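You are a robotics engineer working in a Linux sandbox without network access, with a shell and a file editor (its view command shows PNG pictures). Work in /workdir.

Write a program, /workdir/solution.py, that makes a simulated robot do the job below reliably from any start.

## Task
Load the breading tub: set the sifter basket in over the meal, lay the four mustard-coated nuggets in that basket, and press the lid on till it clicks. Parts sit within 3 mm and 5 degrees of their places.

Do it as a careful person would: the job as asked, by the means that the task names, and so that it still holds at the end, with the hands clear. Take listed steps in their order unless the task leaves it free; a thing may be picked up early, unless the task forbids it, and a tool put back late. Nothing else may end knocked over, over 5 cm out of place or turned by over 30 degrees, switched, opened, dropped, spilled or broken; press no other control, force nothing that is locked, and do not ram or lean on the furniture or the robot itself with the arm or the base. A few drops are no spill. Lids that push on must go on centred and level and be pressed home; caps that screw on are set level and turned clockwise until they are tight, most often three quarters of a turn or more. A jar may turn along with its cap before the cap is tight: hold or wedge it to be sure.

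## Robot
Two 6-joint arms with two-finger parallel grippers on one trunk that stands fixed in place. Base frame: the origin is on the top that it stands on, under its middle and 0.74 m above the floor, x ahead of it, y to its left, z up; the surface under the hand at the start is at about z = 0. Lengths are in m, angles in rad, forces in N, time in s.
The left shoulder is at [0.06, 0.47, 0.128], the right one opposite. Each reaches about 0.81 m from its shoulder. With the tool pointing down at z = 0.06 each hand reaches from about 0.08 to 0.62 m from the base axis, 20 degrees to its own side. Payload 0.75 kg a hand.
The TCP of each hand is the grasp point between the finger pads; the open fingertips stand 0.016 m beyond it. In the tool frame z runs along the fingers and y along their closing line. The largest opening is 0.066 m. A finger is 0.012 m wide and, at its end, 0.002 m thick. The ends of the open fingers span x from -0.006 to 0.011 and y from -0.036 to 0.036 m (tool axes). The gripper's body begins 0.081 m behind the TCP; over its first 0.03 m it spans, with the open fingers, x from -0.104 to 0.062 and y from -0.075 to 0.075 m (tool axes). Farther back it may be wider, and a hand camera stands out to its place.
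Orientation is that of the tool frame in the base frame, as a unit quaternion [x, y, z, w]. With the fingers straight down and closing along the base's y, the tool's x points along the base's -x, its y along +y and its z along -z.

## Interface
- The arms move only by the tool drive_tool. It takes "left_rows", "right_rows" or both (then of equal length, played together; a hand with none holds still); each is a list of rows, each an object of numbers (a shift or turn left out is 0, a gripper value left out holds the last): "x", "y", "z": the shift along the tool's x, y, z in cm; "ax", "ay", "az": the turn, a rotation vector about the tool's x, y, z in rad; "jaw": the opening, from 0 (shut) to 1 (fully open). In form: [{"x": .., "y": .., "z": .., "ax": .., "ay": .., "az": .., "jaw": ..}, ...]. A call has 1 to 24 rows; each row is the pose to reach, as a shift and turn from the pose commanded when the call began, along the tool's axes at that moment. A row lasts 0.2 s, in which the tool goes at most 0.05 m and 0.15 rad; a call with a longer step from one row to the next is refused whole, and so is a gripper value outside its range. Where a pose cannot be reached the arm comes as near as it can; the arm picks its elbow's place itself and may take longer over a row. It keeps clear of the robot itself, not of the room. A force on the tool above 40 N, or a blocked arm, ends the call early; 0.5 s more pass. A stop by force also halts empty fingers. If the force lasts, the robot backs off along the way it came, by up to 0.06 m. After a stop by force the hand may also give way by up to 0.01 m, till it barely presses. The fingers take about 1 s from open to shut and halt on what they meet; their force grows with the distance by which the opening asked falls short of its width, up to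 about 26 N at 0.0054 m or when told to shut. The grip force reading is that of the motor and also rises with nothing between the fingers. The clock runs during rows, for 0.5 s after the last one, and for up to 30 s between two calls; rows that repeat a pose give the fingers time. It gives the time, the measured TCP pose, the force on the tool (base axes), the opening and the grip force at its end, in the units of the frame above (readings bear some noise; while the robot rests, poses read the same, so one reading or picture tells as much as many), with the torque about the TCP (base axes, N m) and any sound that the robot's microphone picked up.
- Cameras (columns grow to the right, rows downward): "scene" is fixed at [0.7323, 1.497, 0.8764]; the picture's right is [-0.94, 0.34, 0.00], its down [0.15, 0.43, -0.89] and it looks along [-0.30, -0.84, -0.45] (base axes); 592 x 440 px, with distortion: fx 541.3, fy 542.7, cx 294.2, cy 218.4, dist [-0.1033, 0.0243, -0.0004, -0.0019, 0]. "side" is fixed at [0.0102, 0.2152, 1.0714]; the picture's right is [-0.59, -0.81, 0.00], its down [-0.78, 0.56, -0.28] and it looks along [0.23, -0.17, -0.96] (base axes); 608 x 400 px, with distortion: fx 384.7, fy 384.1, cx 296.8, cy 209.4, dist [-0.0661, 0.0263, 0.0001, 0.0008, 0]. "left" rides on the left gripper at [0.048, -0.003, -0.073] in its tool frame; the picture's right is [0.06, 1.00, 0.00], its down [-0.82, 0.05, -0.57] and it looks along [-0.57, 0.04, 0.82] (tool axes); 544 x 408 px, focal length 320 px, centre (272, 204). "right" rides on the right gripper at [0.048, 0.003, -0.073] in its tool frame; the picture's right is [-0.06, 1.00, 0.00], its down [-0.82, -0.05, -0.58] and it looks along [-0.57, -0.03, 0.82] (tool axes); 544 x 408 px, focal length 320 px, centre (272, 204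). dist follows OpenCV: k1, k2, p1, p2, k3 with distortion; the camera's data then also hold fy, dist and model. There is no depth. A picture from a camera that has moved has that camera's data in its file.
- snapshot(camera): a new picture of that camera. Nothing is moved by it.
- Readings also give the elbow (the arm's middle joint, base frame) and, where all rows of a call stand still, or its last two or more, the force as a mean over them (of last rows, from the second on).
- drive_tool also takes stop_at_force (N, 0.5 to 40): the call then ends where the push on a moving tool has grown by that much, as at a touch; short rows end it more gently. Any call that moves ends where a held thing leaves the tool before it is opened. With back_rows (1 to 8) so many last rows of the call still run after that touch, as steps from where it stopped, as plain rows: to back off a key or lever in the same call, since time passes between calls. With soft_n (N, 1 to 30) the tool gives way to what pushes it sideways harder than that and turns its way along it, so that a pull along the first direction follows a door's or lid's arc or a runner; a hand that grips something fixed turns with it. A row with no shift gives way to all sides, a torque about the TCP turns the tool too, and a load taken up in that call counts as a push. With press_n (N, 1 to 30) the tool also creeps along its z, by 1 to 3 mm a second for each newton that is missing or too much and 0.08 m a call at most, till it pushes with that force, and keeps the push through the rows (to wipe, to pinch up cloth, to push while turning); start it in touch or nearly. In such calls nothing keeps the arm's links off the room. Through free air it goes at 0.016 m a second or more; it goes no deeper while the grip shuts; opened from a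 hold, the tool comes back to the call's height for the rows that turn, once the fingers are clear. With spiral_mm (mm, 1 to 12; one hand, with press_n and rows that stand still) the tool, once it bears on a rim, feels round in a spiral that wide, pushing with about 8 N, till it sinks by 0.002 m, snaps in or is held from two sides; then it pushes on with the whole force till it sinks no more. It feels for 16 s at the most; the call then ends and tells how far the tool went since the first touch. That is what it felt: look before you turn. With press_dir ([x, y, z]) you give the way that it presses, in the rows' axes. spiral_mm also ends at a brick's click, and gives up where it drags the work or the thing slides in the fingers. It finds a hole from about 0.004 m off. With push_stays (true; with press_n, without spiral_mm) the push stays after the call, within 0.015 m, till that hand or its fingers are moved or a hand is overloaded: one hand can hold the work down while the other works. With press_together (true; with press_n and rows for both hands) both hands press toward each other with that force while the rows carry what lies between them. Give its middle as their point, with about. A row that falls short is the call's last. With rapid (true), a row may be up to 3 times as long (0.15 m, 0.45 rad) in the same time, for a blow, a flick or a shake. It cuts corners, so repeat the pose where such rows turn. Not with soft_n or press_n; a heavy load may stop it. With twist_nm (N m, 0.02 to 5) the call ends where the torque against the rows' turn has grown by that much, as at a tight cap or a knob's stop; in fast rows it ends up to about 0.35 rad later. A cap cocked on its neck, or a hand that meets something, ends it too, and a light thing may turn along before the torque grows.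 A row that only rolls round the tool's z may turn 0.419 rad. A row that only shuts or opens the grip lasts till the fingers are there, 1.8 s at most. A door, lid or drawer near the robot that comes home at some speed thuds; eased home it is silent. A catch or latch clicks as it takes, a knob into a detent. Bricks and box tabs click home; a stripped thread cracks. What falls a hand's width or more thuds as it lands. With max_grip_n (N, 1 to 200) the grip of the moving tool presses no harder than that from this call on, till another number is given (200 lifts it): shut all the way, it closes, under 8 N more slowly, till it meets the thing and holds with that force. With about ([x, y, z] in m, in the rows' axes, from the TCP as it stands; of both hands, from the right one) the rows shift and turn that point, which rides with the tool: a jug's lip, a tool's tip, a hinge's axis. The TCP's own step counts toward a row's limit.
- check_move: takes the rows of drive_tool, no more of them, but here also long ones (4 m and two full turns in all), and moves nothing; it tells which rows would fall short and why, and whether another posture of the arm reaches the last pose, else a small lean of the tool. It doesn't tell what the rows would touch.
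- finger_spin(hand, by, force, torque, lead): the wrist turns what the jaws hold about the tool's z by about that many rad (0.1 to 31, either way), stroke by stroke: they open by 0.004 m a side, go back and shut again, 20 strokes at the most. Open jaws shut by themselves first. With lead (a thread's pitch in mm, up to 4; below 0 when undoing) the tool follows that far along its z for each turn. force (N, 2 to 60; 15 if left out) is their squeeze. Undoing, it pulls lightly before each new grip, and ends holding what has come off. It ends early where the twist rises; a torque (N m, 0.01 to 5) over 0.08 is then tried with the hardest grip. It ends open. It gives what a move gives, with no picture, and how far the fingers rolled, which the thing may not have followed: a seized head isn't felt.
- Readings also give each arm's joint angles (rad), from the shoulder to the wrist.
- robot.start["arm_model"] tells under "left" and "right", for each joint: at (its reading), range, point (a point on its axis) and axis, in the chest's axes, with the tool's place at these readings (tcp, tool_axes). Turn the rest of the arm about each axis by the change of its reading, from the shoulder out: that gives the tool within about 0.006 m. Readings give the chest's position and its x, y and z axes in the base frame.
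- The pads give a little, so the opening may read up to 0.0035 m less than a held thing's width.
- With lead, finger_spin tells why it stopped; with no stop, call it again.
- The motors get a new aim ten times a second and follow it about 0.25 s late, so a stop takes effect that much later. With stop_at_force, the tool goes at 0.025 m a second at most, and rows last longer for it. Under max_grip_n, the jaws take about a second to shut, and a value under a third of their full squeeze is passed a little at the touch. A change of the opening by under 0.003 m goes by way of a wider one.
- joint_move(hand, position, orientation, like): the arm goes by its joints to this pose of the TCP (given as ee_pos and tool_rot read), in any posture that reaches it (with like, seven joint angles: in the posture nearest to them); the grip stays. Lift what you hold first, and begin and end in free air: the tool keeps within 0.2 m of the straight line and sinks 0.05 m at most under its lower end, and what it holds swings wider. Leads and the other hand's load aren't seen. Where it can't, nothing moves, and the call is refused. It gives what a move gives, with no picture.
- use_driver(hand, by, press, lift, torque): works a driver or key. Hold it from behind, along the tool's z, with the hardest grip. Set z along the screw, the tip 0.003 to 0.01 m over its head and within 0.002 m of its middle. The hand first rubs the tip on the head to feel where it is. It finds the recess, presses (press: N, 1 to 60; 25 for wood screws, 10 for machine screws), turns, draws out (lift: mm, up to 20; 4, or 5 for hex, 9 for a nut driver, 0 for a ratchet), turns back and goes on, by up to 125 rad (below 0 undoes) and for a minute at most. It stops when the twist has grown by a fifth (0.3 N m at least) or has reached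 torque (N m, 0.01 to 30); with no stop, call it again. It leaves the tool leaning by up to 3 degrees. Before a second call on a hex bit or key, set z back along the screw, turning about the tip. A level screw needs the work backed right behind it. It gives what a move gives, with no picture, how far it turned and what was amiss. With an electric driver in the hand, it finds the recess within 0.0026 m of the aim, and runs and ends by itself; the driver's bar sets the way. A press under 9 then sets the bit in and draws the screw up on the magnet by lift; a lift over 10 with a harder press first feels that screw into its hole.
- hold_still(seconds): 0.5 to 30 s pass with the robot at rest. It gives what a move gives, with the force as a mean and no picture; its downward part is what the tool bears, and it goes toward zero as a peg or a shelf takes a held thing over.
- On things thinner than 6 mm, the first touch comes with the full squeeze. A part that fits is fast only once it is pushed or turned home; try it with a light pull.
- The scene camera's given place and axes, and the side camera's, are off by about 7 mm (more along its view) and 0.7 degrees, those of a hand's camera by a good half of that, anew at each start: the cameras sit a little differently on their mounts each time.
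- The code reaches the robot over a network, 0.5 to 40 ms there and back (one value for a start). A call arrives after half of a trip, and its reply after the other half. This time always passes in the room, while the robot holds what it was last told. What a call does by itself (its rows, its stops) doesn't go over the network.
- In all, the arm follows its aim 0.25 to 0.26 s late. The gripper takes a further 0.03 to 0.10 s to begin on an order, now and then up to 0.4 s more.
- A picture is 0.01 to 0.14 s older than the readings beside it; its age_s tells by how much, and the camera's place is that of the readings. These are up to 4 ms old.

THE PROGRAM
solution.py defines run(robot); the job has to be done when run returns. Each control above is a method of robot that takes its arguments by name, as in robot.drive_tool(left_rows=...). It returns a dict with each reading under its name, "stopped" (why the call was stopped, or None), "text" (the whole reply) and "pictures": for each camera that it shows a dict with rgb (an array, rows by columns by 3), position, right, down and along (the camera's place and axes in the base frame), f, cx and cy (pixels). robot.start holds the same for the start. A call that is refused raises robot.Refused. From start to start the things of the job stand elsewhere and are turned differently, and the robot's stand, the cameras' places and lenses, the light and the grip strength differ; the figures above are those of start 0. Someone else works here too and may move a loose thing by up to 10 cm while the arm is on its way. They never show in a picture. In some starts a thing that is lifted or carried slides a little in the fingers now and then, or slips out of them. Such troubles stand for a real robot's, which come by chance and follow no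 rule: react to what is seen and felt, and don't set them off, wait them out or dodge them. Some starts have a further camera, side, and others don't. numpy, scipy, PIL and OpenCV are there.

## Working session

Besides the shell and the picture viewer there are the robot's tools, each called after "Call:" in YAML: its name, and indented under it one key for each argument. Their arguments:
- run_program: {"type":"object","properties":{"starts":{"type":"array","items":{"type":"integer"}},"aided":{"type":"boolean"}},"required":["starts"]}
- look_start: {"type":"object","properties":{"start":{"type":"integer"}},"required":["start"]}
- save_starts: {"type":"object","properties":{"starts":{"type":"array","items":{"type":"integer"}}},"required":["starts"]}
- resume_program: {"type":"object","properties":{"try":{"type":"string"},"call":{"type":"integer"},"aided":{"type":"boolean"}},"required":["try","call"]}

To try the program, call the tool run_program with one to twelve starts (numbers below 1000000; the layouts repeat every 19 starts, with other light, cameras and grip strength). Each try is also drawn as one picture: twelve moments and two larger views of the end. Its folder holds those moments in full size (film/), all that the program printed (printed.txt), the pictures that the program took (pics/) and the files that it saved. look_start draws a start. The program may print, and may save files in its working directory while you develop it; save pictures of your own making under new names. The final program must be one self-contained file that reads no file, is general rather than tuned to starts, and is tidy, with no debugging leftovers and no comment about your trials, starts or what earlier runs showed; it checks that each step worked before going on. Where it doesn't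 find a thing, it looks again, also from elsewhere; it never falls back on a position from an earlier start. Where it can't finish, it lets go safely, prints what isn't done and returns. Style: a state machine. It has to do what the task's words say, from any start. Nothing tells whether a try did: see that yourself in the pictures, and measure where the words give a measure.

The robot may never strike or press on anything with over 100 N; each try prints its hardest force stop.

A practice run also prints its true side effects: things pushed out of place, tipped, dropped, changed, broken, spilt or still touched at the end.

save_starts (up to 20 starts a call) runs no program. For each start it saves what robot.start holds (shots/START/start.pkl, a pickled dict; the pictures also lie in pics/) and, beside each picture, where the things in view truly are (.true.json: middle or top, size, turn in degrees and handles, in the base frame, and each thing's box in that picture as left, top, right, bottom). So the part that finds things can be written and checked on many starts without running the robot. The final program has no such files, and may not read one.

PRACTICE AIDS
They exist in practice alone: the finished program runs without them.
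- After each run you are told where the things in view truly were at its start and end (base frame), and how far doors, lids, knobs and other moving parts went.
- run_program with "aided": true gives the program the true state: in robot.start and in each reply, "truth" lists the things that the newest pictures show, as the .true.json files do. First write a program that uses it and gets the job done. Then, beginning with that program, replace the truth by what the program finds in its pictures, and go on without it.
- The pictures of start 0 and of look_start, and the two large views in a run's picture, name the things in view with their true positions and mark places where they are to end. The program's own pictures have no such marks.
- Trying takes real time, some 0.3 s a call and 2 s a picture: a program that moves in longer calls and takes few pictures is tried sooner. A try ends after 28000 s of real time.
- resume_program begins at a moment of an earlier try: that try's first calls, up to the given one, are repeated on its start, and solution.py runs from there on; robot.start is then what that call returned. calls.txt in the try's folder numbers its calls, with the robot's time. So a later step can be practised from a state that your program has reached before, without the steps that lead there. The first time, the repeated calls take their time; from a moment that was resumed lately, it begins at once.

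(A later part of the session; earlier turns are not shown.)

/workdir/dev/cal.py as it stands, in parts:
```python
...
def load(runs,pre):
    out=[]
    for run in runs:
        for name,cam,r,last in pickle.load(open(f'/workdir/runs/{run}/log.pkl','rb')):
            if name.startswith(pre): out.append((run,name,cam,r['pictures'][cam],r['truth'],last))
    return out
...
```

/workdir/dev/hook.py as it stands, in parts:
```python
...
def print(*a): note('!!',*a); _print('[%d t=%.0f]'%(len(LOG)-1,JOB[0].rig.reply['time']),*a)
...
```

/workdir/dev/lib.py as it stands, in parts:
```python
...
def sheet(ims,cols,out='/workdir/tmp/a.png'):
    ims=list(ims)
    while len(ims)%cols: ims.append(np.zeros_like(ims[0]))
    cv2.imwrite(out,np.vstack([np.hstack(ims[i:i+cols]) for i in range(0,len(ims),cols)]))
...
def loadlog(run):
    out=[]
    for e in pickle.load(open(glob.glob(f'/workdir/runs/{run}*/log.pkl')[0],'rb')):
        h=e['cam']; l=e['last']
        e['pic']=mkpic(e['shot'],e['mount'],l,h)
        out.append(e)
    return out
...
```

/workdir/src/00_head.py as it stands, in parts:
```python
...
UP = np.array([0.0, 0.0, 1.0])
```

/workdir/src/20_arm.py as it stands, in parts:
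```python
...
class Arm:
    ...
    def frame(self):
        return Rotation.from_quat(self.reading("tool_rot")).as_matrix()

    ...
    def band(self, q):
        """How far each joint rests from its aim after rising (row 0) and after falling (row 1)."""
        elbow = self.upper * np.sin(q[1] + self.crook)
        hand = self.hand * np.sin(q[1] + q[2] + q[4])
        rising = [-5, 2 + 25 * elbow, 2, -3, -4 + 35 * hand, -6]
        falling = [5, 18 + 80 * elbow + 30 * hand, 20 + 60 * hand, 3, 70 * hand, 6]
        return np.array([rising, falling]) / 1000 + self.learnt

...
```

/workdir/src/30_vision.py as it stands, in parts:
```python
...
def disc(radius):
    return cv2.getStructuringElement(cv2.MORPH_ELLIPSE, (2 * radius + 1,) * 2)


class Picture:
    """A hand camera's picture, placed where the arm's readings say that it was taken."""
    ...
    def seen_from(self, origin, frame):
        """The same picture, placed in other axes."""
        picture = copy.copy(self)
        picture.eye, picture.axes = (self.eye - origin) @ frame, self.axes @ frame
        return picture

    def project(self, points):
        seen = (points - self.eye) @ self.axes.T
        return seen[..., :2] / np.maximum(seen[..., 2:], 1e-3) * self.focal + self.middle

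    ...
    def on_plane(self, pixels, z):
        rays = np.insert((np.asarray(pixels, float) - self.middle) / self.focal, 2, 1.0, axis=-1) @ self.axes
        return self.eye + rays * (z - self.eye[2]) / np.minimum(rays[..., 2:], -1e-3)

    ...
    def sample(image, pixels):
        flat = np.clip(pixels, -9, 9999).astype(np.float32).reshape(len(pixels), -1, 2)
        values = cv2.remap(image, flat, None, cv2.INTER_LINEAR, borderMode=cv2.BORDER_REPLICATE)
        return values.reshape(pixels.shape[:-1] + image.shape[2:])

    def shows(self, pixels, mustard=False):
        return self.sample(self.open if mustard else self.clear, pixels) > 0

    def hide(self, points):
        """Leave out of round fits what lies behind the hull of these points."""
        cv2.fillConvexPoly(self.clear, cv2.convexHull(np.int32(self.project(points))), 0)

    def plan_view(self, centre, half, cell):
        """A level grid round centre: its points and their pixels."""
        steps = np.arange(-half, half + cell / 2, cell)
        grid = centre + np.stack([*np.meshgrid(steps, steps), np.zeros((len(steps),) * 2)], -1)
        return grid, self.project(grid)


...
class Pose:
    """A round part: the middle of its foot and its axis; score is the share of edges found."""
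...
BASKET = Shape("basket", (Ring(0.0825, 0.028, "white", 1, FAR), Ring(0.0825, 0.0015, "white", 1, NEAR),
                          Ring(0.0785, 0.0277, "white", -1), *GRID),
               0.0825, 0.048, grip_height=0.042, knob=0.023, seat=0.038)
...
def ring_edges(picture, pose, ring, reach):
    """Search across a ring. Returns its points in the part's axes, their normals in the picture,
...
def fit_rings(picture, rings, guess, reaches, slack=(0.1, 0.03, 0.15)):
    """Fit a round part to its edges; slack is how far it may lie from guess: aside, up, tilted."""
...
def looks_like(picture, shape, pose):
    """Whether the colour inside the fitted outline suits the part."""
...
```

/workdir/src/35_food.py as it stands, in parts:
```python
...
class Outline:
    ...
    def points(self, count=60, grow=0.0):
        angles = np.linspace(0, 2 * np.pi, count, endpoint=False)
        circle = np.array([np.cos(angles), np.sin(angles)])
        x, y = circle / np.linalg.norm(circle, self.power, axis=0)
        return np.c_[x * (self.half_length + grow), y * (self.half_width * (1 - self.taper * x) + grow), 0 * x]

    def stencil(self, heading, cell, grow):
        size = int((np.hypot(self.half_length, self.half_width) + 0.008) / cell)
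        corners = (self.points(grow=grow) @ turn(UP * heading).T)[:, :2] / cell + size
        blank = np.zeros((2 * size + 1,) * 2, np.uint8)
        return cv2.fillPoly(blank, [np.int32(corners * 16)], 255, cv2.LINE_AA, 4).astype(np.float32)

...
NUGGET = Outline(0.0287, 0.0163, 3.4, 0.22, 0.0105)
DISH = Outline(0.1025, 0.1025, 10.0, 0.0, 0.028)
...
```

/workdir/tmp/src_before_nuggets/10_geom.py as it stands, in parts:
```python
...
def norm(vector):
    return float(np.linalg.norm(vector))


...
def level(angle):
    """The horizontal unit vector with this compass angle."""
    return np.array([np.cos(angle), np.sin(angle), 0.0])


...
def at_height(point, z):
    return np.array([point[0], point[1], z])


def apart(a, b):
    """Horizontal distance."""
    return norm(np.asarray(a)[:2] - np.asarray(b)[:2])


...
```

View /workdir/tmp/a.png

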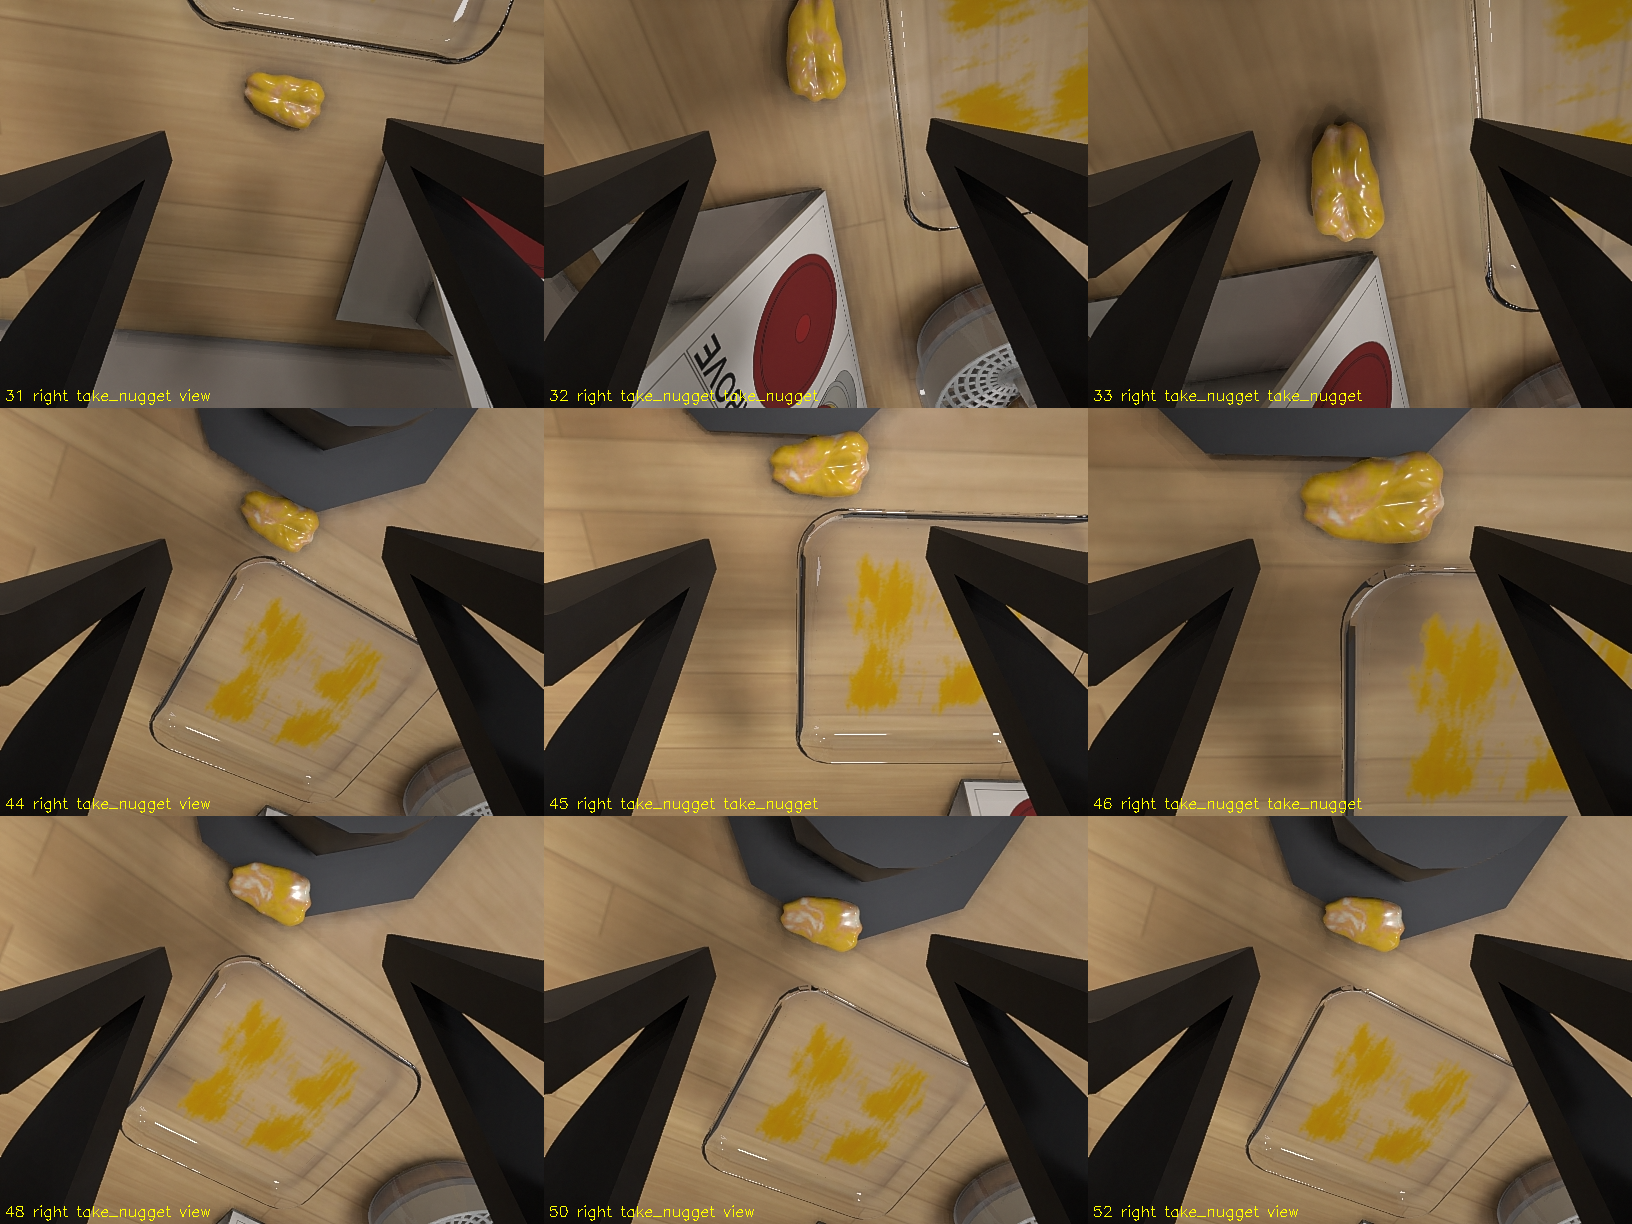

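```bash
cd /workdir; cat > dev/b1.py <<'E'
exec(open('/workdir/dev/lib.py').read())
L=loadlog('013_start53'); ims=[]
for i in (43,44,48,50):
    pic=L[i]['pic']; im=np.clip(pic.rgb[:,:,::-1]*2.0,0,255).astype(np.uint8)
    im=cv2.resize(im,None,fx=1.5,fy=1.5)
    sh=np.array([.06,-.47,0])+[.004,-.008,0]
    for r,z,c in ((.108,0,(0,255,0)),(.07,0,(255,0,0)),(.07,.05,(0,0,255)),(.05,.09,(0,255,255))):
        for p in pic.project(sh+np.array([level(a)*r+z*UP for a in np.linspace(0,6.28,60)])): cv2.circle(im,tuple(int(v*1.5) for v in p),1,c,-1)
    ims.append(im); print(i,pic.eye)
sheet(ims,2)
E
python dev/b1.py; sed -n '/^TAKE_NUGGET/,$p' runs/013_start51/trace.txt | cut -c1-170 | grep -v "look_past" | sed -n 1,200p | grep -v "place\|^RECOVER\|^ASSESS" | head -90
```

```text
43 [ 0.2 -0.5  0.4]
44 [ 0.2 -0.5  0.3]
48 [ 0.2 -0.5  0.3]
50 [ 0.1 -0.5  0.3]
TAKE_NUGGET t=78 cpu 10
   [20] nuggets_outside ['[ 331. -377.] 150 s1.75', '[ 229.  -312.5] -105 s1.57']
   [21] nuggets_outside ['[ 330. -379.] 145 s1.94']
   [21] dish [ 366.  -248.5] -2 s0.81
   [21] grasp right [ 342.2 -391.4   23.7] head -46 lean [-8.4 18.9] open 56 clear 6.9 cost 4.2
   [22] take_nugget ['[ 333. -386.] 145 s1.05']
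   [23] take_nugget ['[ 329. -387.] 145 s1.05']
   [23] lower right short 0.0 miss [ 0.3  0.5 -0.3] [ 0.6 -0.7  1.7]
   [23] grip right 35.6 10.1
LAY_NUGGET t=111 cpu 15
   [25] lay_nugget basket [262.6  36.7  39.6] tilt 1.5 s0.79 n181
   [26] lay_nugget basket [262.2  34.2  39.8] tilt 1.6 s0.68 n143
   [27] lay_nugget basket [262.3  33.8  39.9] tilt 2.1 s0.74 n151
   [27] lower right short 0.0 miss [-0.6  2.   2.8] [-0.2  0.2  2.9]
   [28] tub [271.1  25.8   0.4] 0.87 ['basket'] [ 0.4 -0.6 -1.9] tilt 1.1 true [ 0.  0. 38.] 0 laid ['43@34 s0.97']
TAKE_NUGGET t=144 cpu 22
   [29] nuggets_outside ['[ 222.  -313.5] -115 s1.73']
   [29] dish [ 360. -246.] -0 s0.53
   [29] grasp right [ 219.6 -318.1   22.1] head 54 lean [11.6 15.7] open 48 clear 7.0 cost 3.3
   [30] take_nugget ['[ 225.  -315.5] -115 s0.98']
   [31] take_nugget ['[ 224.  -316.5] -115 s0.95']
   [31] lower right short 0.0 miss [1.6 2.6 2.8] [-6.7 -2.9 16. ]
   [31] grip right 35.0 10.1
LAY_NUGGET t=171 cpu 25
   [33] lay_nugget basket [258.3  33.8  38.1] tilt 2.0 s0.80 n121
   [34] lay_nugget basket [258.7  32.3  38.5] tilt 2.3 s0.74 n145
   [35] lay_nugget basket [258.   32.7  38. ] tilt 2.3 s0.76 n142
   [35] lower right short 0.0 miss [ 0.6 -0.3 -2.4] [1.2 0.8 2.5]
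   [36] tub [270.8  25.7   0.4] 0.87 ['basket'] [ 0.4 -0.5 -1.7] tilt 1.1 true [ 0.  0. 38.] 0 laid ['43@34 s0.97', '45@127 s0.91']
TAKE_NUGGET t=202 cpu 30
   [37] nuggets_outside []
   [38] nuggets_outside []
   [39] nuggets_outside ['[422.  56.] 15 s1.67', '[251.  53.] 105 s1.10', '[327.5  29. ] -180 s0.86']
   [40] nuggets_outside ['[416.  43.] 20 s1.66', '[308.  -1.] -150 s0.87']
   [40] dish None
   [40] grasp left [412.4  43.6  25.6] head -160 lean [-6.8 -9.8] open 66 clear 11.2 cost 2.1
   [41] take_nugget ['[412.  41.] 20 s1.15']
   [42] take_nugget ['[411.  40.] 20 s1.12']
   [42] lower left short 0.0 miss [ 1.1 -0.3  1.8] [1.3 0.  2.4]
   [42] grip left 32.7 10.2
LAY_NUGGET t=248 cpu 37
   [44] lay_nugget basket [259.6  18.1  36.9] tilt 0.8 s0.74 n182
   [45] lay_nugget basket [260.8  20.2  36.5] tilt 0.9 s0.70 n165
   [46] lay_nugget basket [259.   19.5  36.4] tilt 0.9 s0.65 n139
   [46] lower left short 0.0 miss [ 0.   0.5 -1.2] [ 1.4 -0.3  2.4]
   [47] tub [269.8  25.8   0.4] 0.93 ['basket'] [ 0.3 -0.2 -1.8] tilt 1.3 true [ 0.  0. 38.] 0 laid ['43@33 s0.98', '43@-53 s0.97', '45@127 s0.91']
TAKE_NUGGET t=277 cpu 49
   [48] nuggets_outside ['[292.  -89.5] 0 s1.14']
   [49] nuggets_outside ['[283.  -95.5] 5 s1.74', '[293.   39.5] 75 s0.82', '[301.    7.5] -140 s0.76']
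   [49] dish None
   [49] grasp right [283.1 -96.7  22.1] head 95 lean [-1.7 19.4] open 66 clear 17.8 cost 4.9
   [50] take_nugget ['[ 285.  -100.5] 5 s1.07']
   [51] take_nugget []
!! TAKE_NUGGET: the nugget isn't where it was
   [52] tub [270.4  24.9   0.4] 0.97 ['basket'] [ 0.4 -0.4 -1.7] tilt 1.0 true [ 0.  0. 38.] 0 laid ['43@-53 s0.98', '43@33 s0.97', '45@127 s0.92']
TAKE_NUGGET t=319 cpu 55
   [53] nuggets_outside ['[367.  -76.5] 5 s1.44', '[277.   11.5] 155 s0.82']
   [53] dish None
   [53] grasp right [363.7 -78.5  25.6] head 174 lean [-8.9  7.9] open 66 clear 8.8 cost 2.9
   [54] take_nugget ['[371.  -76.5] 5 s1.26']
   [55] take_nugget ['[370.  -80.5] 2 s1.23']
   [55] lower right short 0.0 miss [-0.4 -3.6 -3.7] [-0.6 -1.5  1.9]
   [55] grip right 33.7 10.1
LAY_NUGGET t=354 cpu 60
   [57] lay_nugget basket [260.5  35.1  38.5] tilt 2.5 s0.77 n239
   [58] lay_nugget basket [259.7  33.   38.1] tilt 2.8 s0.65 n206
   [59] lay_nugget basket none
   [60] tub [270.9  25.7   0.6] 0.91 ['basket'] [ 0.4 -0.5 -1.8] tilt 1.1 true [ 0.  0. 38.] 0 laid ['43@34 s0.98', '44@-53 s0.96', '45@127 s0.92']
!! LAY_NUGGET: the basket isn't where it was
LAY_NUGGET t=387 cpu 69
   [62] lay_nugget basket [260.5  36.1  37.4] tilt 3.3 s0.69 n205
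   [63] lay_nugget basket none
   [64] tub [271.5  25.8   0.2] 0.89 ['basket'] [ 0.4 -0.5 -1.6] tilt 1.1 true [ 0.  0. 38.] 0 laid ['43@34 s0.99', '43@-54 s0.97', '45@127 s0.92']
!! LAY_NUGGET: the basket isn't where it was
LAY_NUGGET t=418 cpu 77
   [66] lay_nugget basket [260.2  36.   37.4] tilt 3.5 s0.69 n201
   [67] lay_nugget basket [259.2  33.4  37.4] tilt 2.7 s0.59 n170
   [68] lay_nugget basket none
   [69] tub [271.6  26.1   0.5] 0.86 ['basket'] [ 0.4 -0.5 -1.7] tilt 1.2 true [ 0.  0. 38.] 0 laid ['43@34 s0.98', '44@-53 s0.97', '45@127 s0.91']
!! LAY_NUGGET: the basket isn't where it was
LAY_NUGGET t=454 cpu 88
   [71] lay_nugget basket [260.2  35.8  37.4] tilt 3.6 s0.72 n208
   [72] lay_nugget basket none
   [73] tub [271.7  25.1   0.3] 0.90 ['basket'] [ 0.4 -0.6 -1.8] tilt 1.2 true [ 0.  0. 38.] 0 laid ['43@34 s0.98', '44@-53 s0.96', '45@127 s0.91']
!! LAY_NUGGET: the basket isn't where it was
LAY_NUGGET t=485 cpu 96
   [75] lay_nugget basket [260.3  35.4  37.5] tilt 3.3 s0.67 n191
   [76] lay_nugget basket none
   [77] tub [271.3  25.8   0.2] 0.87 ['basket'] [ 0.4 -0.5 -1.7] tilt 1.1 true [ 0.  0. 38.] 0 laid ['43@34 s0.97', '44@-53 s0.96', '45@127 s0.92']
!! LAY_NUGGET: the basket isn't where it was
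```

View /workdir/tmp/a.png

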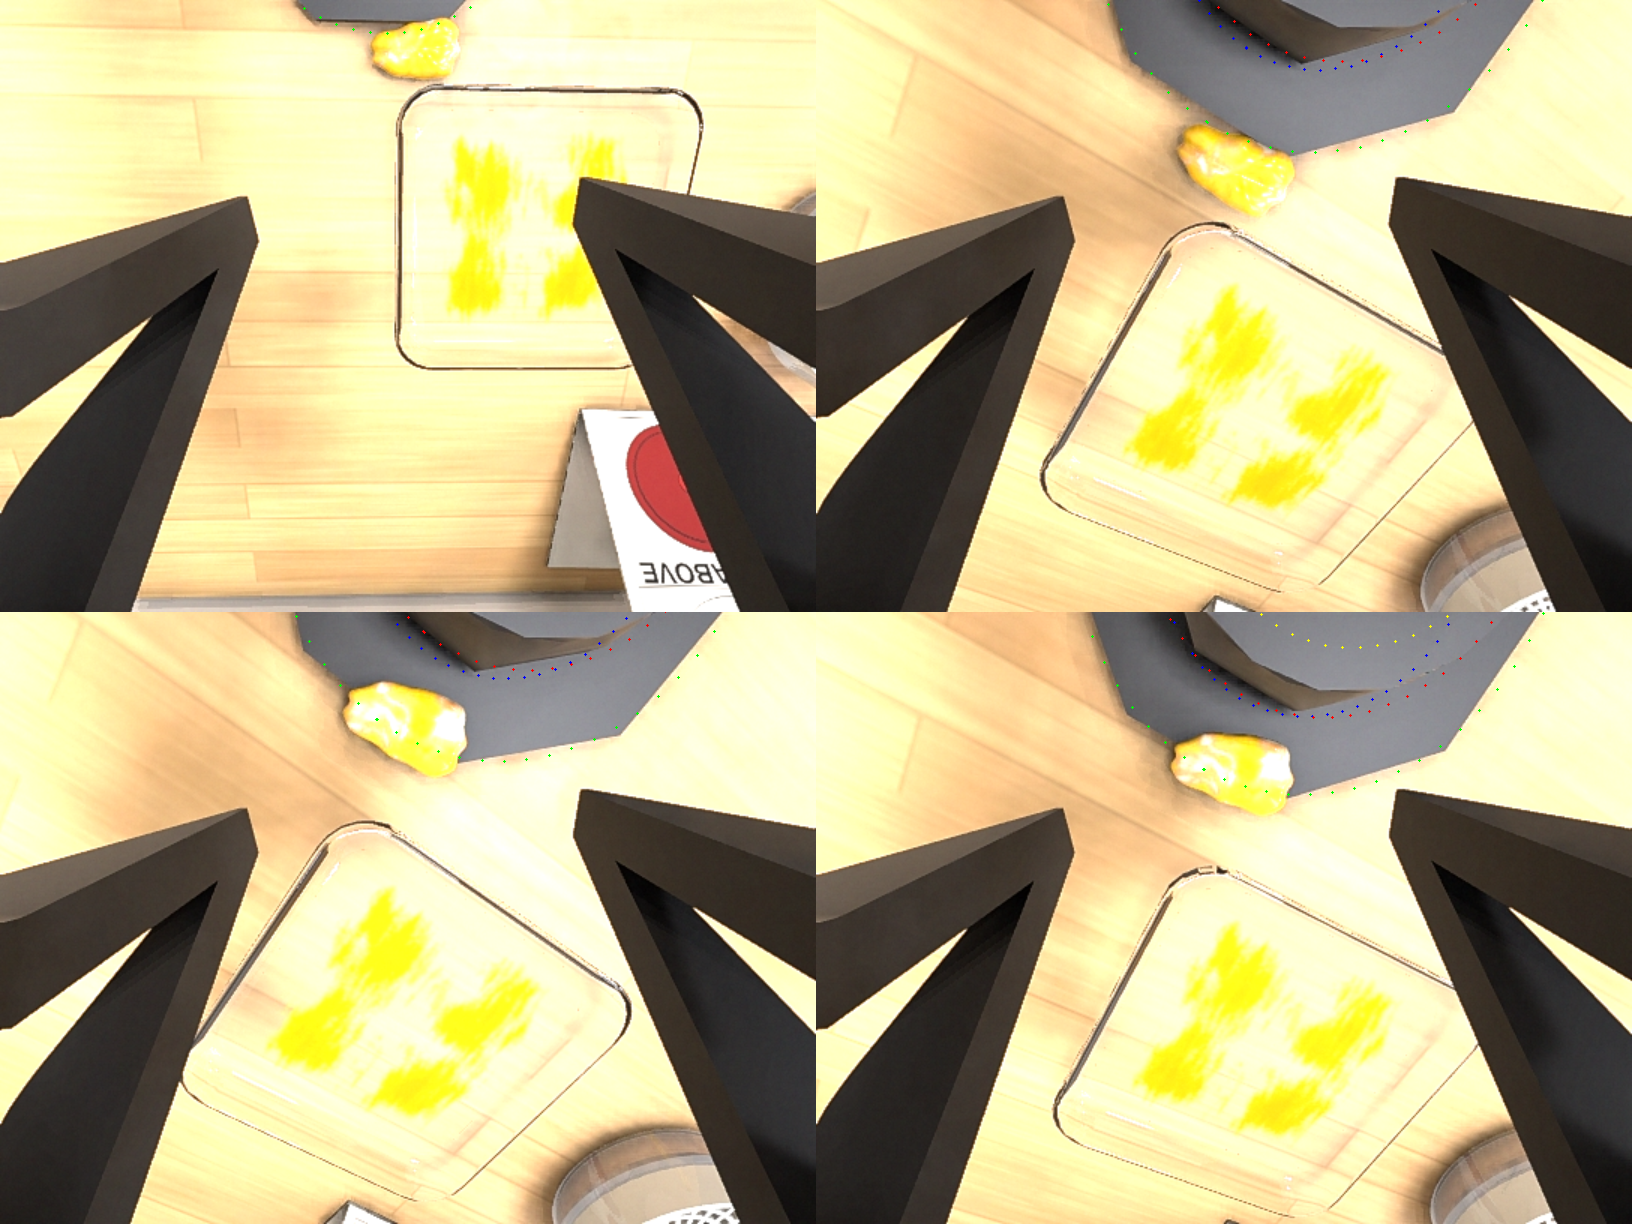

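```bash
cd /workdir; cat > dev/r5.py <<'E'
exec(open('/workdir/dev/lib.py').read())
import sys
L=loadlog(sys.argv[1]); ims=[]
for i in map(int,sys.argv[2:]):
    e=L[i]; pic=e['pic']; last=Pose(**e['parts']['basket']); arm,mid,ax=e['load']
    own=pic.seen_from(pic.tcp+pic.frame@mid,pic.frame@ax)
    own.hide(np.r_[NUGGET.points(20,-.004)+0.006*UP,NUGGET.points(20,-.002)-0.002*UP])
    p=fit_rings(pic,BASKET.rings,last,(5,3.5,2.5,2,1.5))
    print(i,p.foot*1e3,'%.2f'%p.score,p.count,np.degrees(p.tilt),looks_like(pic,BASKET,p))
    im=cv2.resize(pic.rgb[:,:,::-1].copy(),None,fx=1.5,fy=1.5,interpolation=cv2.INTER_CUBIC)
    for rg in BASKET.rings:
        l,n,ed,real=ring_edges(pic,p,rg,1.5); u=pic.project(p.foot+l@p.frame.T) if len(l) else []
        for a,b,r in zip(u,ed,real): cv2.circle(im,tuple((a*1.5).round().astype(int)),1,(255,0,0) if r and norm(a-b)<.9 else (0,0,255),-1)
    ims.append(im)
sheet(ims,2)
E
python dev/r5.py 013_start51 58 59 63 68
```

```text
58 [259.8  33.   38.1] 0.61 194 2.815302059551097 True
59 [259.9  32.5  38.8] 0.53 174 2.4166077868620968 True
63 [261.   35.6  36.5] 0.49 141 1.5991867908894741 True
68 [259.2  33.   37.9] 0.55 167 2.5846484725435954 True
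```

View /workdir/tmp/a.png

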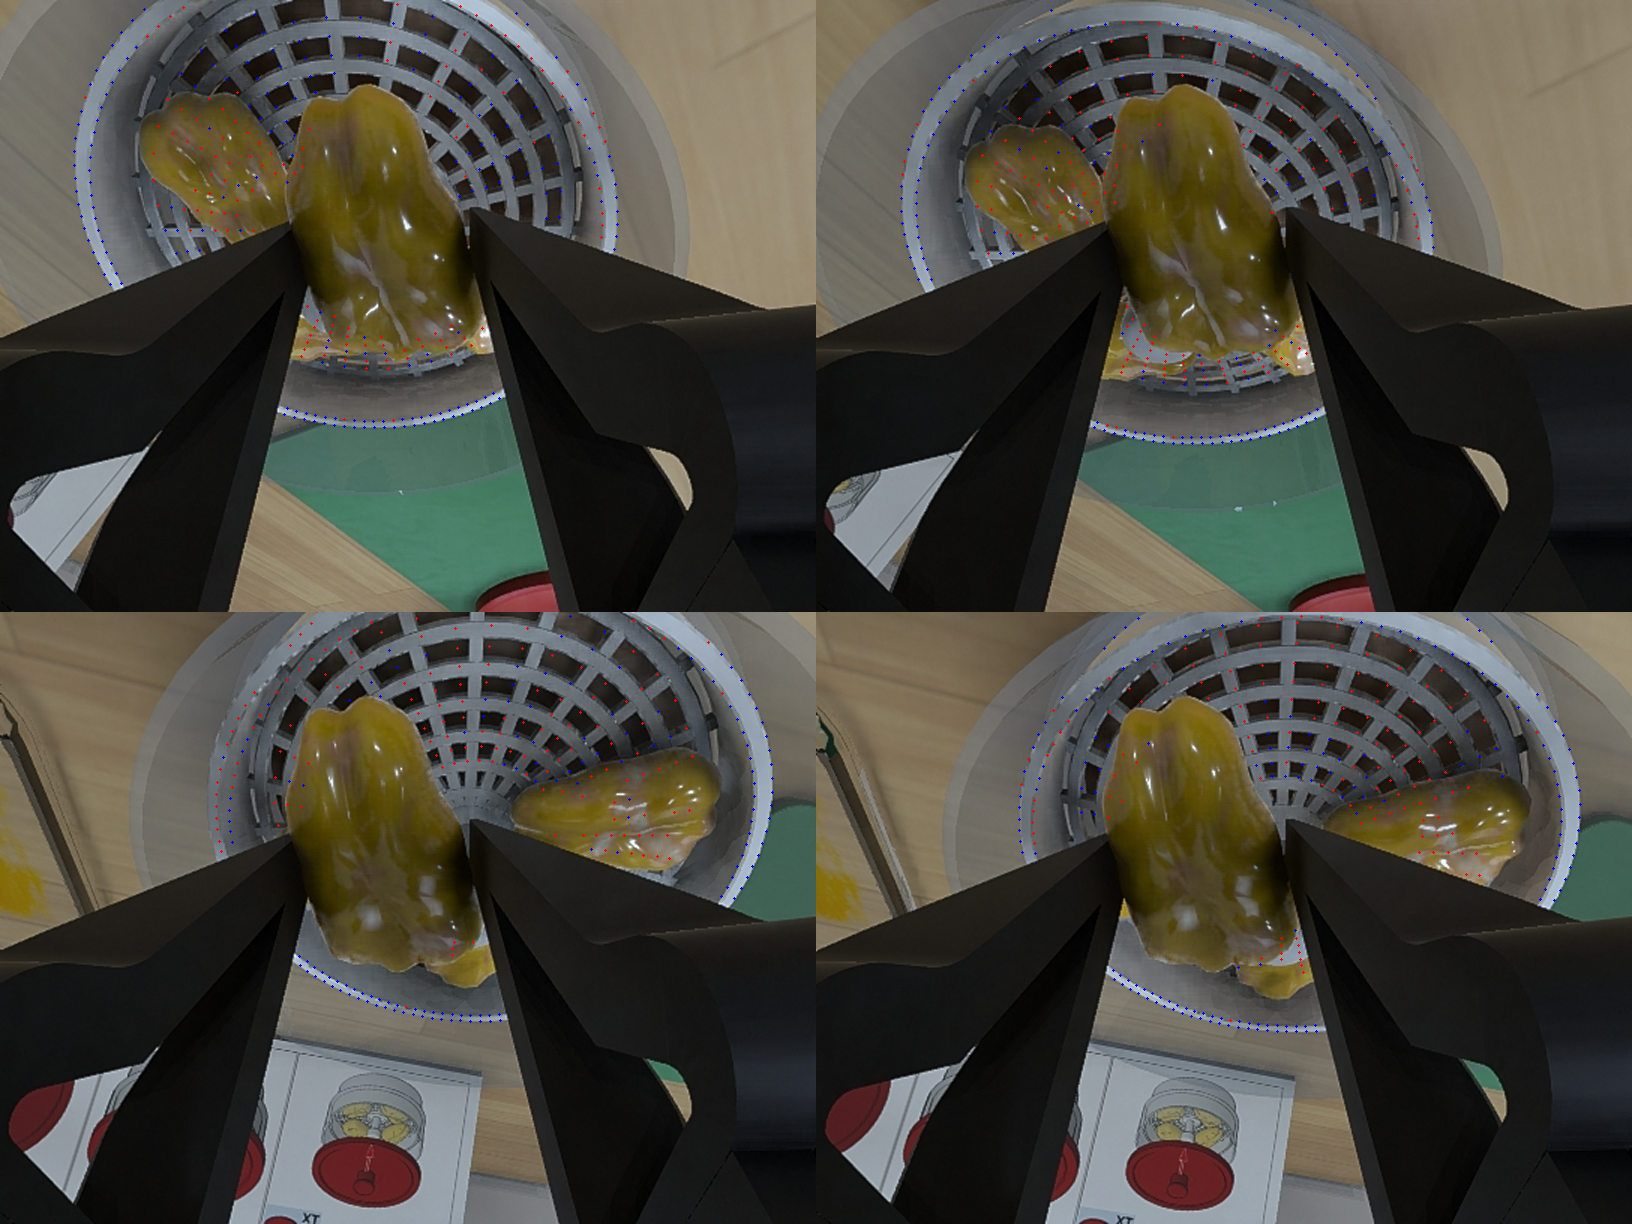

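```bash
cd /workdir; cat > dev/d3.py <<'E'
exec(open('/workdir/dev/lib.py').read())
import sys
E=[]
for run in sorted(glob.glob('/workdir/runs/01[2-9]*')):
    L=loadlog(run.split('/')[-1]); 
    for i,e in enumerate(L):
        d=[t for t in e['truth'] or [] if 'dish' in t['name']]
        if d: dish=d[0]
        if e['tag']=='take_nugget view':
            pic=e['pic']; pic.maps=None
            E.append((run[-11:],i,e['shot'],e['mount'],np.array(dish['centre']),dish.get('yaw',dish.get('turn'))))
print(len(E),dish.keys()); pickle.dump(E,open('tmp/dish.pkl','wb'))
E
python dev/d3.py
cat > dev/d4.py <<'E'
exec(open('/workdir/dev/lib.py').read())
import sys
E=pickle.load(open('tmp/dish.pkl','rb')); half=int(sys.argv[1]); out=[]
for run,i,shot,mount,c,yaw in E[half::2]:
    picture=Picture(shot,mount); centre=picture.on_plane([272,100],0.0); H=0.2
    cell, headings = 0.002, np.arange(-0.78, 0.78, 0.035)
    grid, pixels = picture.plan_view(at_height(centre, DISH.height), H + 0.125, cell)
    shade = picture.sample(cv2.GaussianBlur(np.log(picture.rgb[..., 0] + np.float32(8)), (0, 0), 0.6), pixels)
    line = np.minimum(cv2.morphologyEx(shade, cv2.MORPH_BLACKHAT, disc(2)) / 0.2, 1)
    shown=ndimage.binary_erosion(picture.shows(pixels), iterations=2).astype(np.float32)
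    line *= shown
    R=[];V=[]
    for t in headings:
        b=DISH.band(t, cell, -0.0025, 0.0025)
        R.append(cv2.filter2D(line,-1,2*b-2*DISH.band(t, cell, -0.008, 0.008),borderType=0)); V.append(cv2.filter2D(shown,-1,b,borderType=0))
    R=np.array(R);V=np.array(V); near=(np.linalg.norm((grid-c)[...,:2],axis=-1)<0.022)
    row=[run,i,round(picture.eye[2],2),round(apart(centre,c),2)]
    for cc in (0,.1,.2,.3):
        S=(R-cc*V).max(0); row.append((S[near].max() if near.any() else -1,S[~near].max()))
    k=np.unravel_index(np.where(near,(R-.1*V),-9).argmax(),R.shape); row.append(V[k]); out.append(row)
pickle.dump(out,open(f'tmp/d4_{half}.pkl','wb'))
E
python dev/d4.py 0 & python dev/d4.py 1; wait; python - <<'E'
import pickle,numpy as np
R=sorted(pickle.load(open('/workdir/tmp/d4_0.pkl','rb'))+pickle.load(open('/workdir/tmp/d4_1.pkl','rb')))
for r in R: print(r[0],r[1],r[2],r[3],' | '.join('%.2f %.2f'%p for p in r[4:8]),'vis %.2f'%r[8])
E
```

```text
61 dict_keys(['name', 'centre', 'size', 'yaw', 'tilt', 'foot_top_z'])
012_start25 29 0.37 0.07 0.60 0.28 | 0.52 0.21 | 0.43 0.13 | 0.34 0.10 vis 0.88
012_start25 30 0.26 0.07 0.46 0.27 | 0.39 0.21 | 0.33 0.16 | 0.26 0.11 vis 0.68
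012_start25 38 0.25 0.04 0.37 0.31 | 0.32 0.24 | 0.27 0.19 | 0.21 0.14 vis 0.52
012_start25 46 0.36 0.07 0.61 0.29 | 0.52 0.22 | 0.43 0.15 | 0.34 0.12 vis 0.88
012_start25 47 0.36 0.21 0.28 0.33 | 0.24 0.24 | 0.21 0.18 | 0.18 0.14 vis 0.32
012_start25 48 0.36 0.49 -1.00 0.19 | -1.00 0.14 | -1.00 0.10 | -1.00 0.05 vis 0.00
012_start25 49 0.26 0.37 0.05 0.14 | 0.02 0.08 | -0.00 0.04 | -0.03 0.03 vis 0.26
012_start25 57 0.37 0.07 0.63 0.27 | 0.54 0.18 | 0.45 0.15 | 0.36 0.12 vis 0.88
012_start25 58 0.36 0.21 0.27 0.29 | 0.24 0.20 | 0.21 0.17 | 0.18 0.14 vis 0.32
012_start25 59 0.36 0.49 -1.00 0.15 | -1.00 0.10 | -1.00 0.06 | -1.00 0.02 vis 0.00
012_start25 60 0.37 0.74 -1.00 0.16 | -1.00 0.14 | -1.00 0.11 | -1.00 0.09 vis 0.00
012_start25 61 0.36 0.21 0.27 0.20 | 0.24 0.16 | 0.21 0.12 | 0.17 0.09 vis 0.31
012_start25 62 0.36 0.15 0.30 0.26 | 0.27 0.18 | 0.23 0.11 | 0.20 0.08 vis 0.33
012_start25 63 0.37 0.15 0.66 0.39 | 0.58 0.31 | 0.50 0.23 | 0.42 0.15 vis 0.79
012_start25 64 0.26 0.14 0.55 0.30 | 0.46 0.21 | 0.37 0.13 | 0.29 0.08 vis 0.87
012_start25 68 0.26 0.15 0.47 0.28 | 0.38 0.19 | 0.30 0.12 | 0.21 0.07 vis 0.85
013_start39 16 0.37 0.15 0.33 0.25 | 0.26 0.18 | 0.19 0.15 | 0.12 0.11 vis 0.69
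013_start39 17 0.26 0.06 0.36 0.33 | 0.31 0.27 | 0.27 0.20 | 0.23 0.14 vis 0.44
013_start39 25 0.26 0.13 0.25 0.32 | 0.22 0.27 | 0.19 0.21 | 0.16 0.15 vis 0.27
013_start39 29 0.26 0.13 0.24 0.29 | 0.21 0.23 | 0.18 0.17 | 0.16 0.11 vis 0.27
013_start39 33 0.25 0.14 0.21 0.31 | 0.19 0.25 | 0.17 0.20 | 0.14 0.14 vis 0.25
013_start39 37 0.26 0.13 0.23 0.31 | 0.20 0.25 | 0.18 0.20 | 0.15 0.14 vis 0.26
013_start39 41 0.26 0.14 0.20 0.26 | 0.18 0.21 | 0.15 0.16 | 0.13 0.11 vis 0.23
013_start39 45 0.26 0.13 0.20 0.25 | 0.18 0.18 | 0.16 0.13 | 0.13 0.11 vis 0.22
013_start39 49 0.26 0.14 0.38 0.26 | 0.32 0.21 | 0.25 0.17 | 0.18 0.12 vis 0.66
013_start39 57 0.26 0.14 0.18 0.34 | 0.16 0.25 | 0.14 0.16 | 0.12 0.11 vis 0.22
013_start39 61 0.26 0.15 0.13 0.36 | 0.11 0.28 | 0.09 0.20 | 0.07 0.13 vis 0.19
013_start39 65 0.26 0.14 0.15 0.39 | 0.13 0.32 | 0.11 0.24 | 0.09 0.16 vis 0.21
013_start41 28 0.37 0.11 0.49 0.28 | 0.42 0.20 | 0.35 0.13 | 0.28 0.06 vis 0.71
013_start41 29 0.26 0.09 0.30 0.23 | 0.26 0.18 | 0.22 0.15 | 0.19 0.12 vis 0.37
013_start41 34 0.25 0.23 0.02 0.17 | 0.02 0.11 | 0.02 0.08 | 0.01 0.07 vis 0.03
013_start41 35 0.26 0.07 0.44 0.28 | 0.38 0.24 | 0.31 0.21 | 0.25 0.17 vis 0.64
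013_start41 43 0.26 0.09 0.57 0.26 | 0.50 0.18 | 0.42 0.16 | 0.34 0.13 vis 0.77
013_start41 51 0.26 0.16 0.14 0.11 | 0.12 0.08 | 0.11 0.06 | 0.09 0.03 vis 0.18
013_start41 59 0.26 0.14 0.19 0.18 | 0.17 0.12 | 0.15 0.10 | 0.13 0.07 vis 0.22
013_start51 20 0.37 0.15 0.62 0.44 | 0.54 0.35 | 0.46 0.27 | 0.37 0.18 vis 0.83
013_start51 21 0.26 0.13 0.52 0.30 | 0.46 0.24 | 0.40 0.18 | 0.34 0.14 vis 0.60
013_start51 29 0.26 0.15 0.36 0.25 | 0.29 0.20 | 0.21 0.14 | 0.14 0.09 vis 0.75
013_start51 37 0.37 0.24 0.37 0.29 | 0.32 0.24 | 0.28 0.20 | 0.23 0.15 vis 0.45
013_start51 38 0.36 0.04 0.64 0.41 | 0.56 0.33 | 0.48 0.25 | 0.40 0.17 vis 0.80
013_start51 39 0.36 0.34 0.18 0.34 | 0.14 0.29 | 0.10 0.24 | 0.07 0.19 vis 0.40
013_start51 40 0.23 0.32 0.04 0.21 | 0.02 0.15 | 0.01 0.11 | 0.00 0.09 vis 0.12
013_start51 48 0.37 0.24 0.32 0.19 | 0.27 0.15 | 0.22 0.12 | 0.18 0.09 vis 0.48
013_start51 49 0.26 0.17 0.21 0.27 | 0.18 0.20 | 0.16 0.13 | 0.13 0.10 vis 0.29
013_start51 53 0.26 0.17 0.21 0.22 | 0.19 0.15 | 0.16 0.10 | 0.13 0.08 vis 0.27
013_start53 22 0.37 0.06 0.67 0.29 | 0.59 0.22 | 0.51 0.15 | 0.43 0.09 vis 0.82
013_start53 23 0.26 0.05 0.35 0.35 | 0.30 0.29 | 0.25 0.24 | 0.20 0.18 vis 0.49
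013_start53 31 0.26 0.16 0.24 0.25 | 0.21 0.18 | 0.18 0.13 | 0.15 0.09 vis 0.28
013_start53 35 0.26 0.15 0.14 0.24 | 0.13 0.18 | 0.11 0.12 | 0.09 0.07 vis 0.17
013_start53 43 0.37 0.12 0.41 0.23 | 0.33 0.16 | 0.25 0.11 | 0.17 0.09 vis 0.78
013_start53 44 0.26 0.17 0.33 0.24 | 0.24 0.18 | 0.15 0.13 | 0.06 0.08 vis 0.88
013_start53 48 0.26 0.16 0.37 0.28 | 0.29 0.21 | 0.20 0.14 | 0.11 0.09 vis 0.86
013_start53 50 0.26 0.18 0.38 0.28 | 0.30 0.18 | 0.21 0.11 | 0.13 0.06 vis 0.83
013_start53 52 0.26 0.18 0.36 0.26 | 0.28 0.19 | 0.20 0.14 | 0.11 0.09 vis 0.84
013_start53 54 0.26 0.18 0.37 0.28 | 0.28 0.19 | 0.20 0.13 | 0.12 0.08 vis 0.83
013_start53 56 0.26 0.18 0.38 0.27 | 0.30 0.19 | 0.21 0.14 | 0.13 0.08 vis 0.84
013_start53 58 0.26 0.18 0.39 0.25 | 0.30 0.19 | 0.22 0.14 | 0.14 0.09 vis 0.82
013_start53 60 0.26 0.18 0.37 0.26 | 0.29 0.18 | 0.20 0.12 | 0.12 0.07 vis 0.84
013_start53 62 0.26 0.18 0.37 0.28 | 0.29 0.18 | 0.20 0.13 | 0.11 0.08 vis 0.86
013_start53 64 0.26 0.18 0.36 0.26 | 0.28 0.18 | 0.19 0.13 | 0.11 0.08 vis 0.85
013_start53 66 0.26 0.18 0.38 0.27 | 0.30 0.17 | 0.22 0.12 | 0.14 0.07 vis 0.83
```

```bash
cd /workdir; cat > dev/d5.py <<'E'
exec(open('/workdir/dev/lib.py').read())
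import sys
E=pickle.load(open('tmp/dish.pkl','rb')); half=int(sys.argv[1]); out=[]
E=[e for e in E if not (e[0]=='013_start53' and e[1]>48)]
for run,i,shot,mount,c,yaw in E[half::2]:
    picture=Picture(shot,mount); centre=picture.on_plane([272,100],0.0); H=0.2
    if apart(centre,c)>.22: continue
    cell, headings = 0.0015, np.arange(-0.78, 0.78, 0.03)
    grid, pixels = picture.plan_view(at_height(centre, DISH.height), H + 0.125, cell)
    shade = picture.sample(cv2.GaussianBlur(np.log(picture.rgb[..., 0] + np.float32(8)), (0, 0), 0.6), pixels)
    shown=ndimage.binary_erosion(picture.shows(pixels), iterations=3).astype(np.float32)
    near=(np.linalg.norm((grid-c)[...,:2],axis=-1)<0.022); row=[run,i,round(picture.eye[2],2),round(apart(centre,c),2)]
    for sat,sig in ((.04,1.0),(.08,1.0),(.04,1.4)):
        xx,yy,xy=(ndimage.gaussian_filter(shade,sig,order=o)*sig**2 for o in ((0,2),(2,0),(1,1)))
        f=xx-yy+2j*xy; s=np.abs(f); dark=np.clip((xx+yy)/(s+1e-6),0,1)
        f=f/(s+sat)*dark*shown
        R=[]
        for t in headings:
            st=cv2.GaussianBlur(DISH.stencil(t,cell,0),(0,0),1.5); gy,gx=np.gradient(st); k=(gx+1j*gy)**2; k/=np.abs(k).sum()
            R.append(2*(cv2.filter2D(f.real.astype(np.float32),-1,k.real.astype(np.float32),borderType=0)+cv2.filter2D(f.imag.astype(np.float32),-1,k.imag.astype(np.float32),borderType=0)))
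        S=np.max(R,0); row.append((S[near].max(),S[~near].max()))
    out.append(row)
pickle.dump(out,open(f'tmp/d4_{half}.pkl','wb'))
E
python dev/d5.py 0 & python dev/d5.py 1; wait; python - <<'E'
import pickle,numpy as np
R=sorted(pickle.load(open('/workdir/tmp/d4_0.pkl','rb'))+pickle.load(open('/workdir/tmp/d4_1.pkl','rb')))
for r in R: print(r[0],r[1],r[2],r[3],' | '.join('%.2f %.2f'%p for p in r[4:8]))
E
```

```text
012_start25 29 0.37 0.07 0.66 0.30 | 0.56 0.24 | 0.80 0.36
012_start25 30 0.26 0.07 0.57 0.38 | 0.50 0.33 | 0.71 0.45
012_start25 38 0.25 0.04 0.43 0.35 | 0.37 0.29 | 0.52 0.42
012_start25 46 0.36 0.07 0.64 0.30 | 0.54 0.23 | 0.79 0.35
012_start25 47 0.36 0.21 0.31 0.41 | 0.27 0.33 | 0.37 0.49
012_start25 57 0.37 0.07 0.66 0.31 | 0.56 0.24 | 0.80 0.37
012_start25 58 0.36 0.21 0.30 0.39 | 0.26 0.31 | 0.36 0.47
012_start25 61 0.36 0.21 0.29 0.21 | 0.25 0.18 | 0.35 0.26
012_start25 62 0.36 0.15 0.31 0.29 | 0.27 0.23 | 0.37 0.38
012_start25 63 0.37 0.15 0.73 0.52 | 0.62 0.44 | 0.86 0.66
012_start25 64 0.26 0.14 0.57 0.34 | 0.47 0.28 | 0.68 0.42
012_start25 68 0.26 0.15 0.55 0.34 | 0.45 0.28 | 0.66 0.43
013_start39 16 0.37 0.15 0.44 0.30 | 0.38 0.25 | 0.54 0.36
013_start39 17 0.26 0.06 0.43 0.36 | 0.38 0.30 | 0.51 0.45
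013_start39 25 0.26 0.13 0.28 0.32 | 0.25 0.27 | 0.33 0.38
013_start39 29 0.26 0.13 0.28 0.31 | 0.25 0.26 | 0.34 0.38
013_start39 33 0.25 0.14 0.25 0.28 | 0.22 0.23 | 0.30 0.36
013_start39 37 0.26 0.13 0.26 0.30 | 0.23 0.25 | 0.32 0.37
013_start39 41 0.26 0.14 0.22 0.29 | 0.19 0.23 | 0.27 0.36
013_start39 45 0.26 0.13 0.23 0.29 | 0.21 0.22 | 0.28 0.35
013_start39 49 0.26 0.14 0.44 0.30 | 0.37 0.26 | 0.55 0.36
013_start39 57 0.26 0.14 0.22 0.41 | 0.19 0.33 | 0.26 0.50
013_start39 61 0.26 0.15 0.13 0.36 | 0.11 0.29 | 0.17 0.46
013_start39 65 0.26 0.14 0.17 0.39 | 0.15 0.32 | 0.22 0.49
013_start41 28 0.37 0.11 0.58 0.34 | 0.49 0.27 | 0.70 0.42
013_start41 29 0.26 0.09 0.34 0.32 | 0.29 0.26 | 0.41 0.39
013_start41 35 0.26 0.07 0.50 0.29 | 0.43 0.23 | 0.62 0.36
013_start41 43 0.26 0.09 0.58 0.28 | 0.49 0.23 | 0.70 0.34
013_start41 51 0.26 0.16 0.14 0.14 | 0.11 0.11 | 0.18 0.18
013_start41 59 0.26 0.14 0.21 0.28 | 0.19 0.21 | 0.26 0.36
013_start51 20 0.37 0.15 0.66 0.49 | 0.56 0.40 | 0.79 0.60
013_start51 21 0.26 0.13 0.56 0.34 | 0.49 0.29 | 0.69 0.43
013_start51 29 0.26 0.15 0.43 0.33 | 0.36 0.27 | 0.52 0.39
013_start51 38 0.36 0.04 0.69 0.49 | 0.60 0.41 | 0.85 0.60
013_start51 49 0.26 0.17 0.23 0.24 | 0.20 0.20 | 0.28 0.31
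013_start51 53 0.26 0.17 0.25 0.22 | 0.22 0.18 | 0.30 0.28
013_start53 22 0.37 0.06 0.73 0.44 | 0.63 0.36 | 0.86 0.50
013_start53 23 0.26 0.05 0.39 0.36 | 0.35 0.30 | 0.47 0.44
013_start53 31 0.26 0.16 0.24 0.29 | 0.21 0.24 | 0.30 0.37
013_start53 35 0.26 0.15 0.17 0.27 | 0.15 0.22 | 0.20 0.36
013_start53 43 0.37 0.12 0.54 0.33 | 0.47 0.28 | 0.66 0.41
013_start53 44 0.26 0.17 0.45 0.29 | 0.37 0.24 | 0.56 0.39
013_start53 48 0.26 0.16 0.48 0.31 | 0.39 0.24 | 0.59 0.39
```

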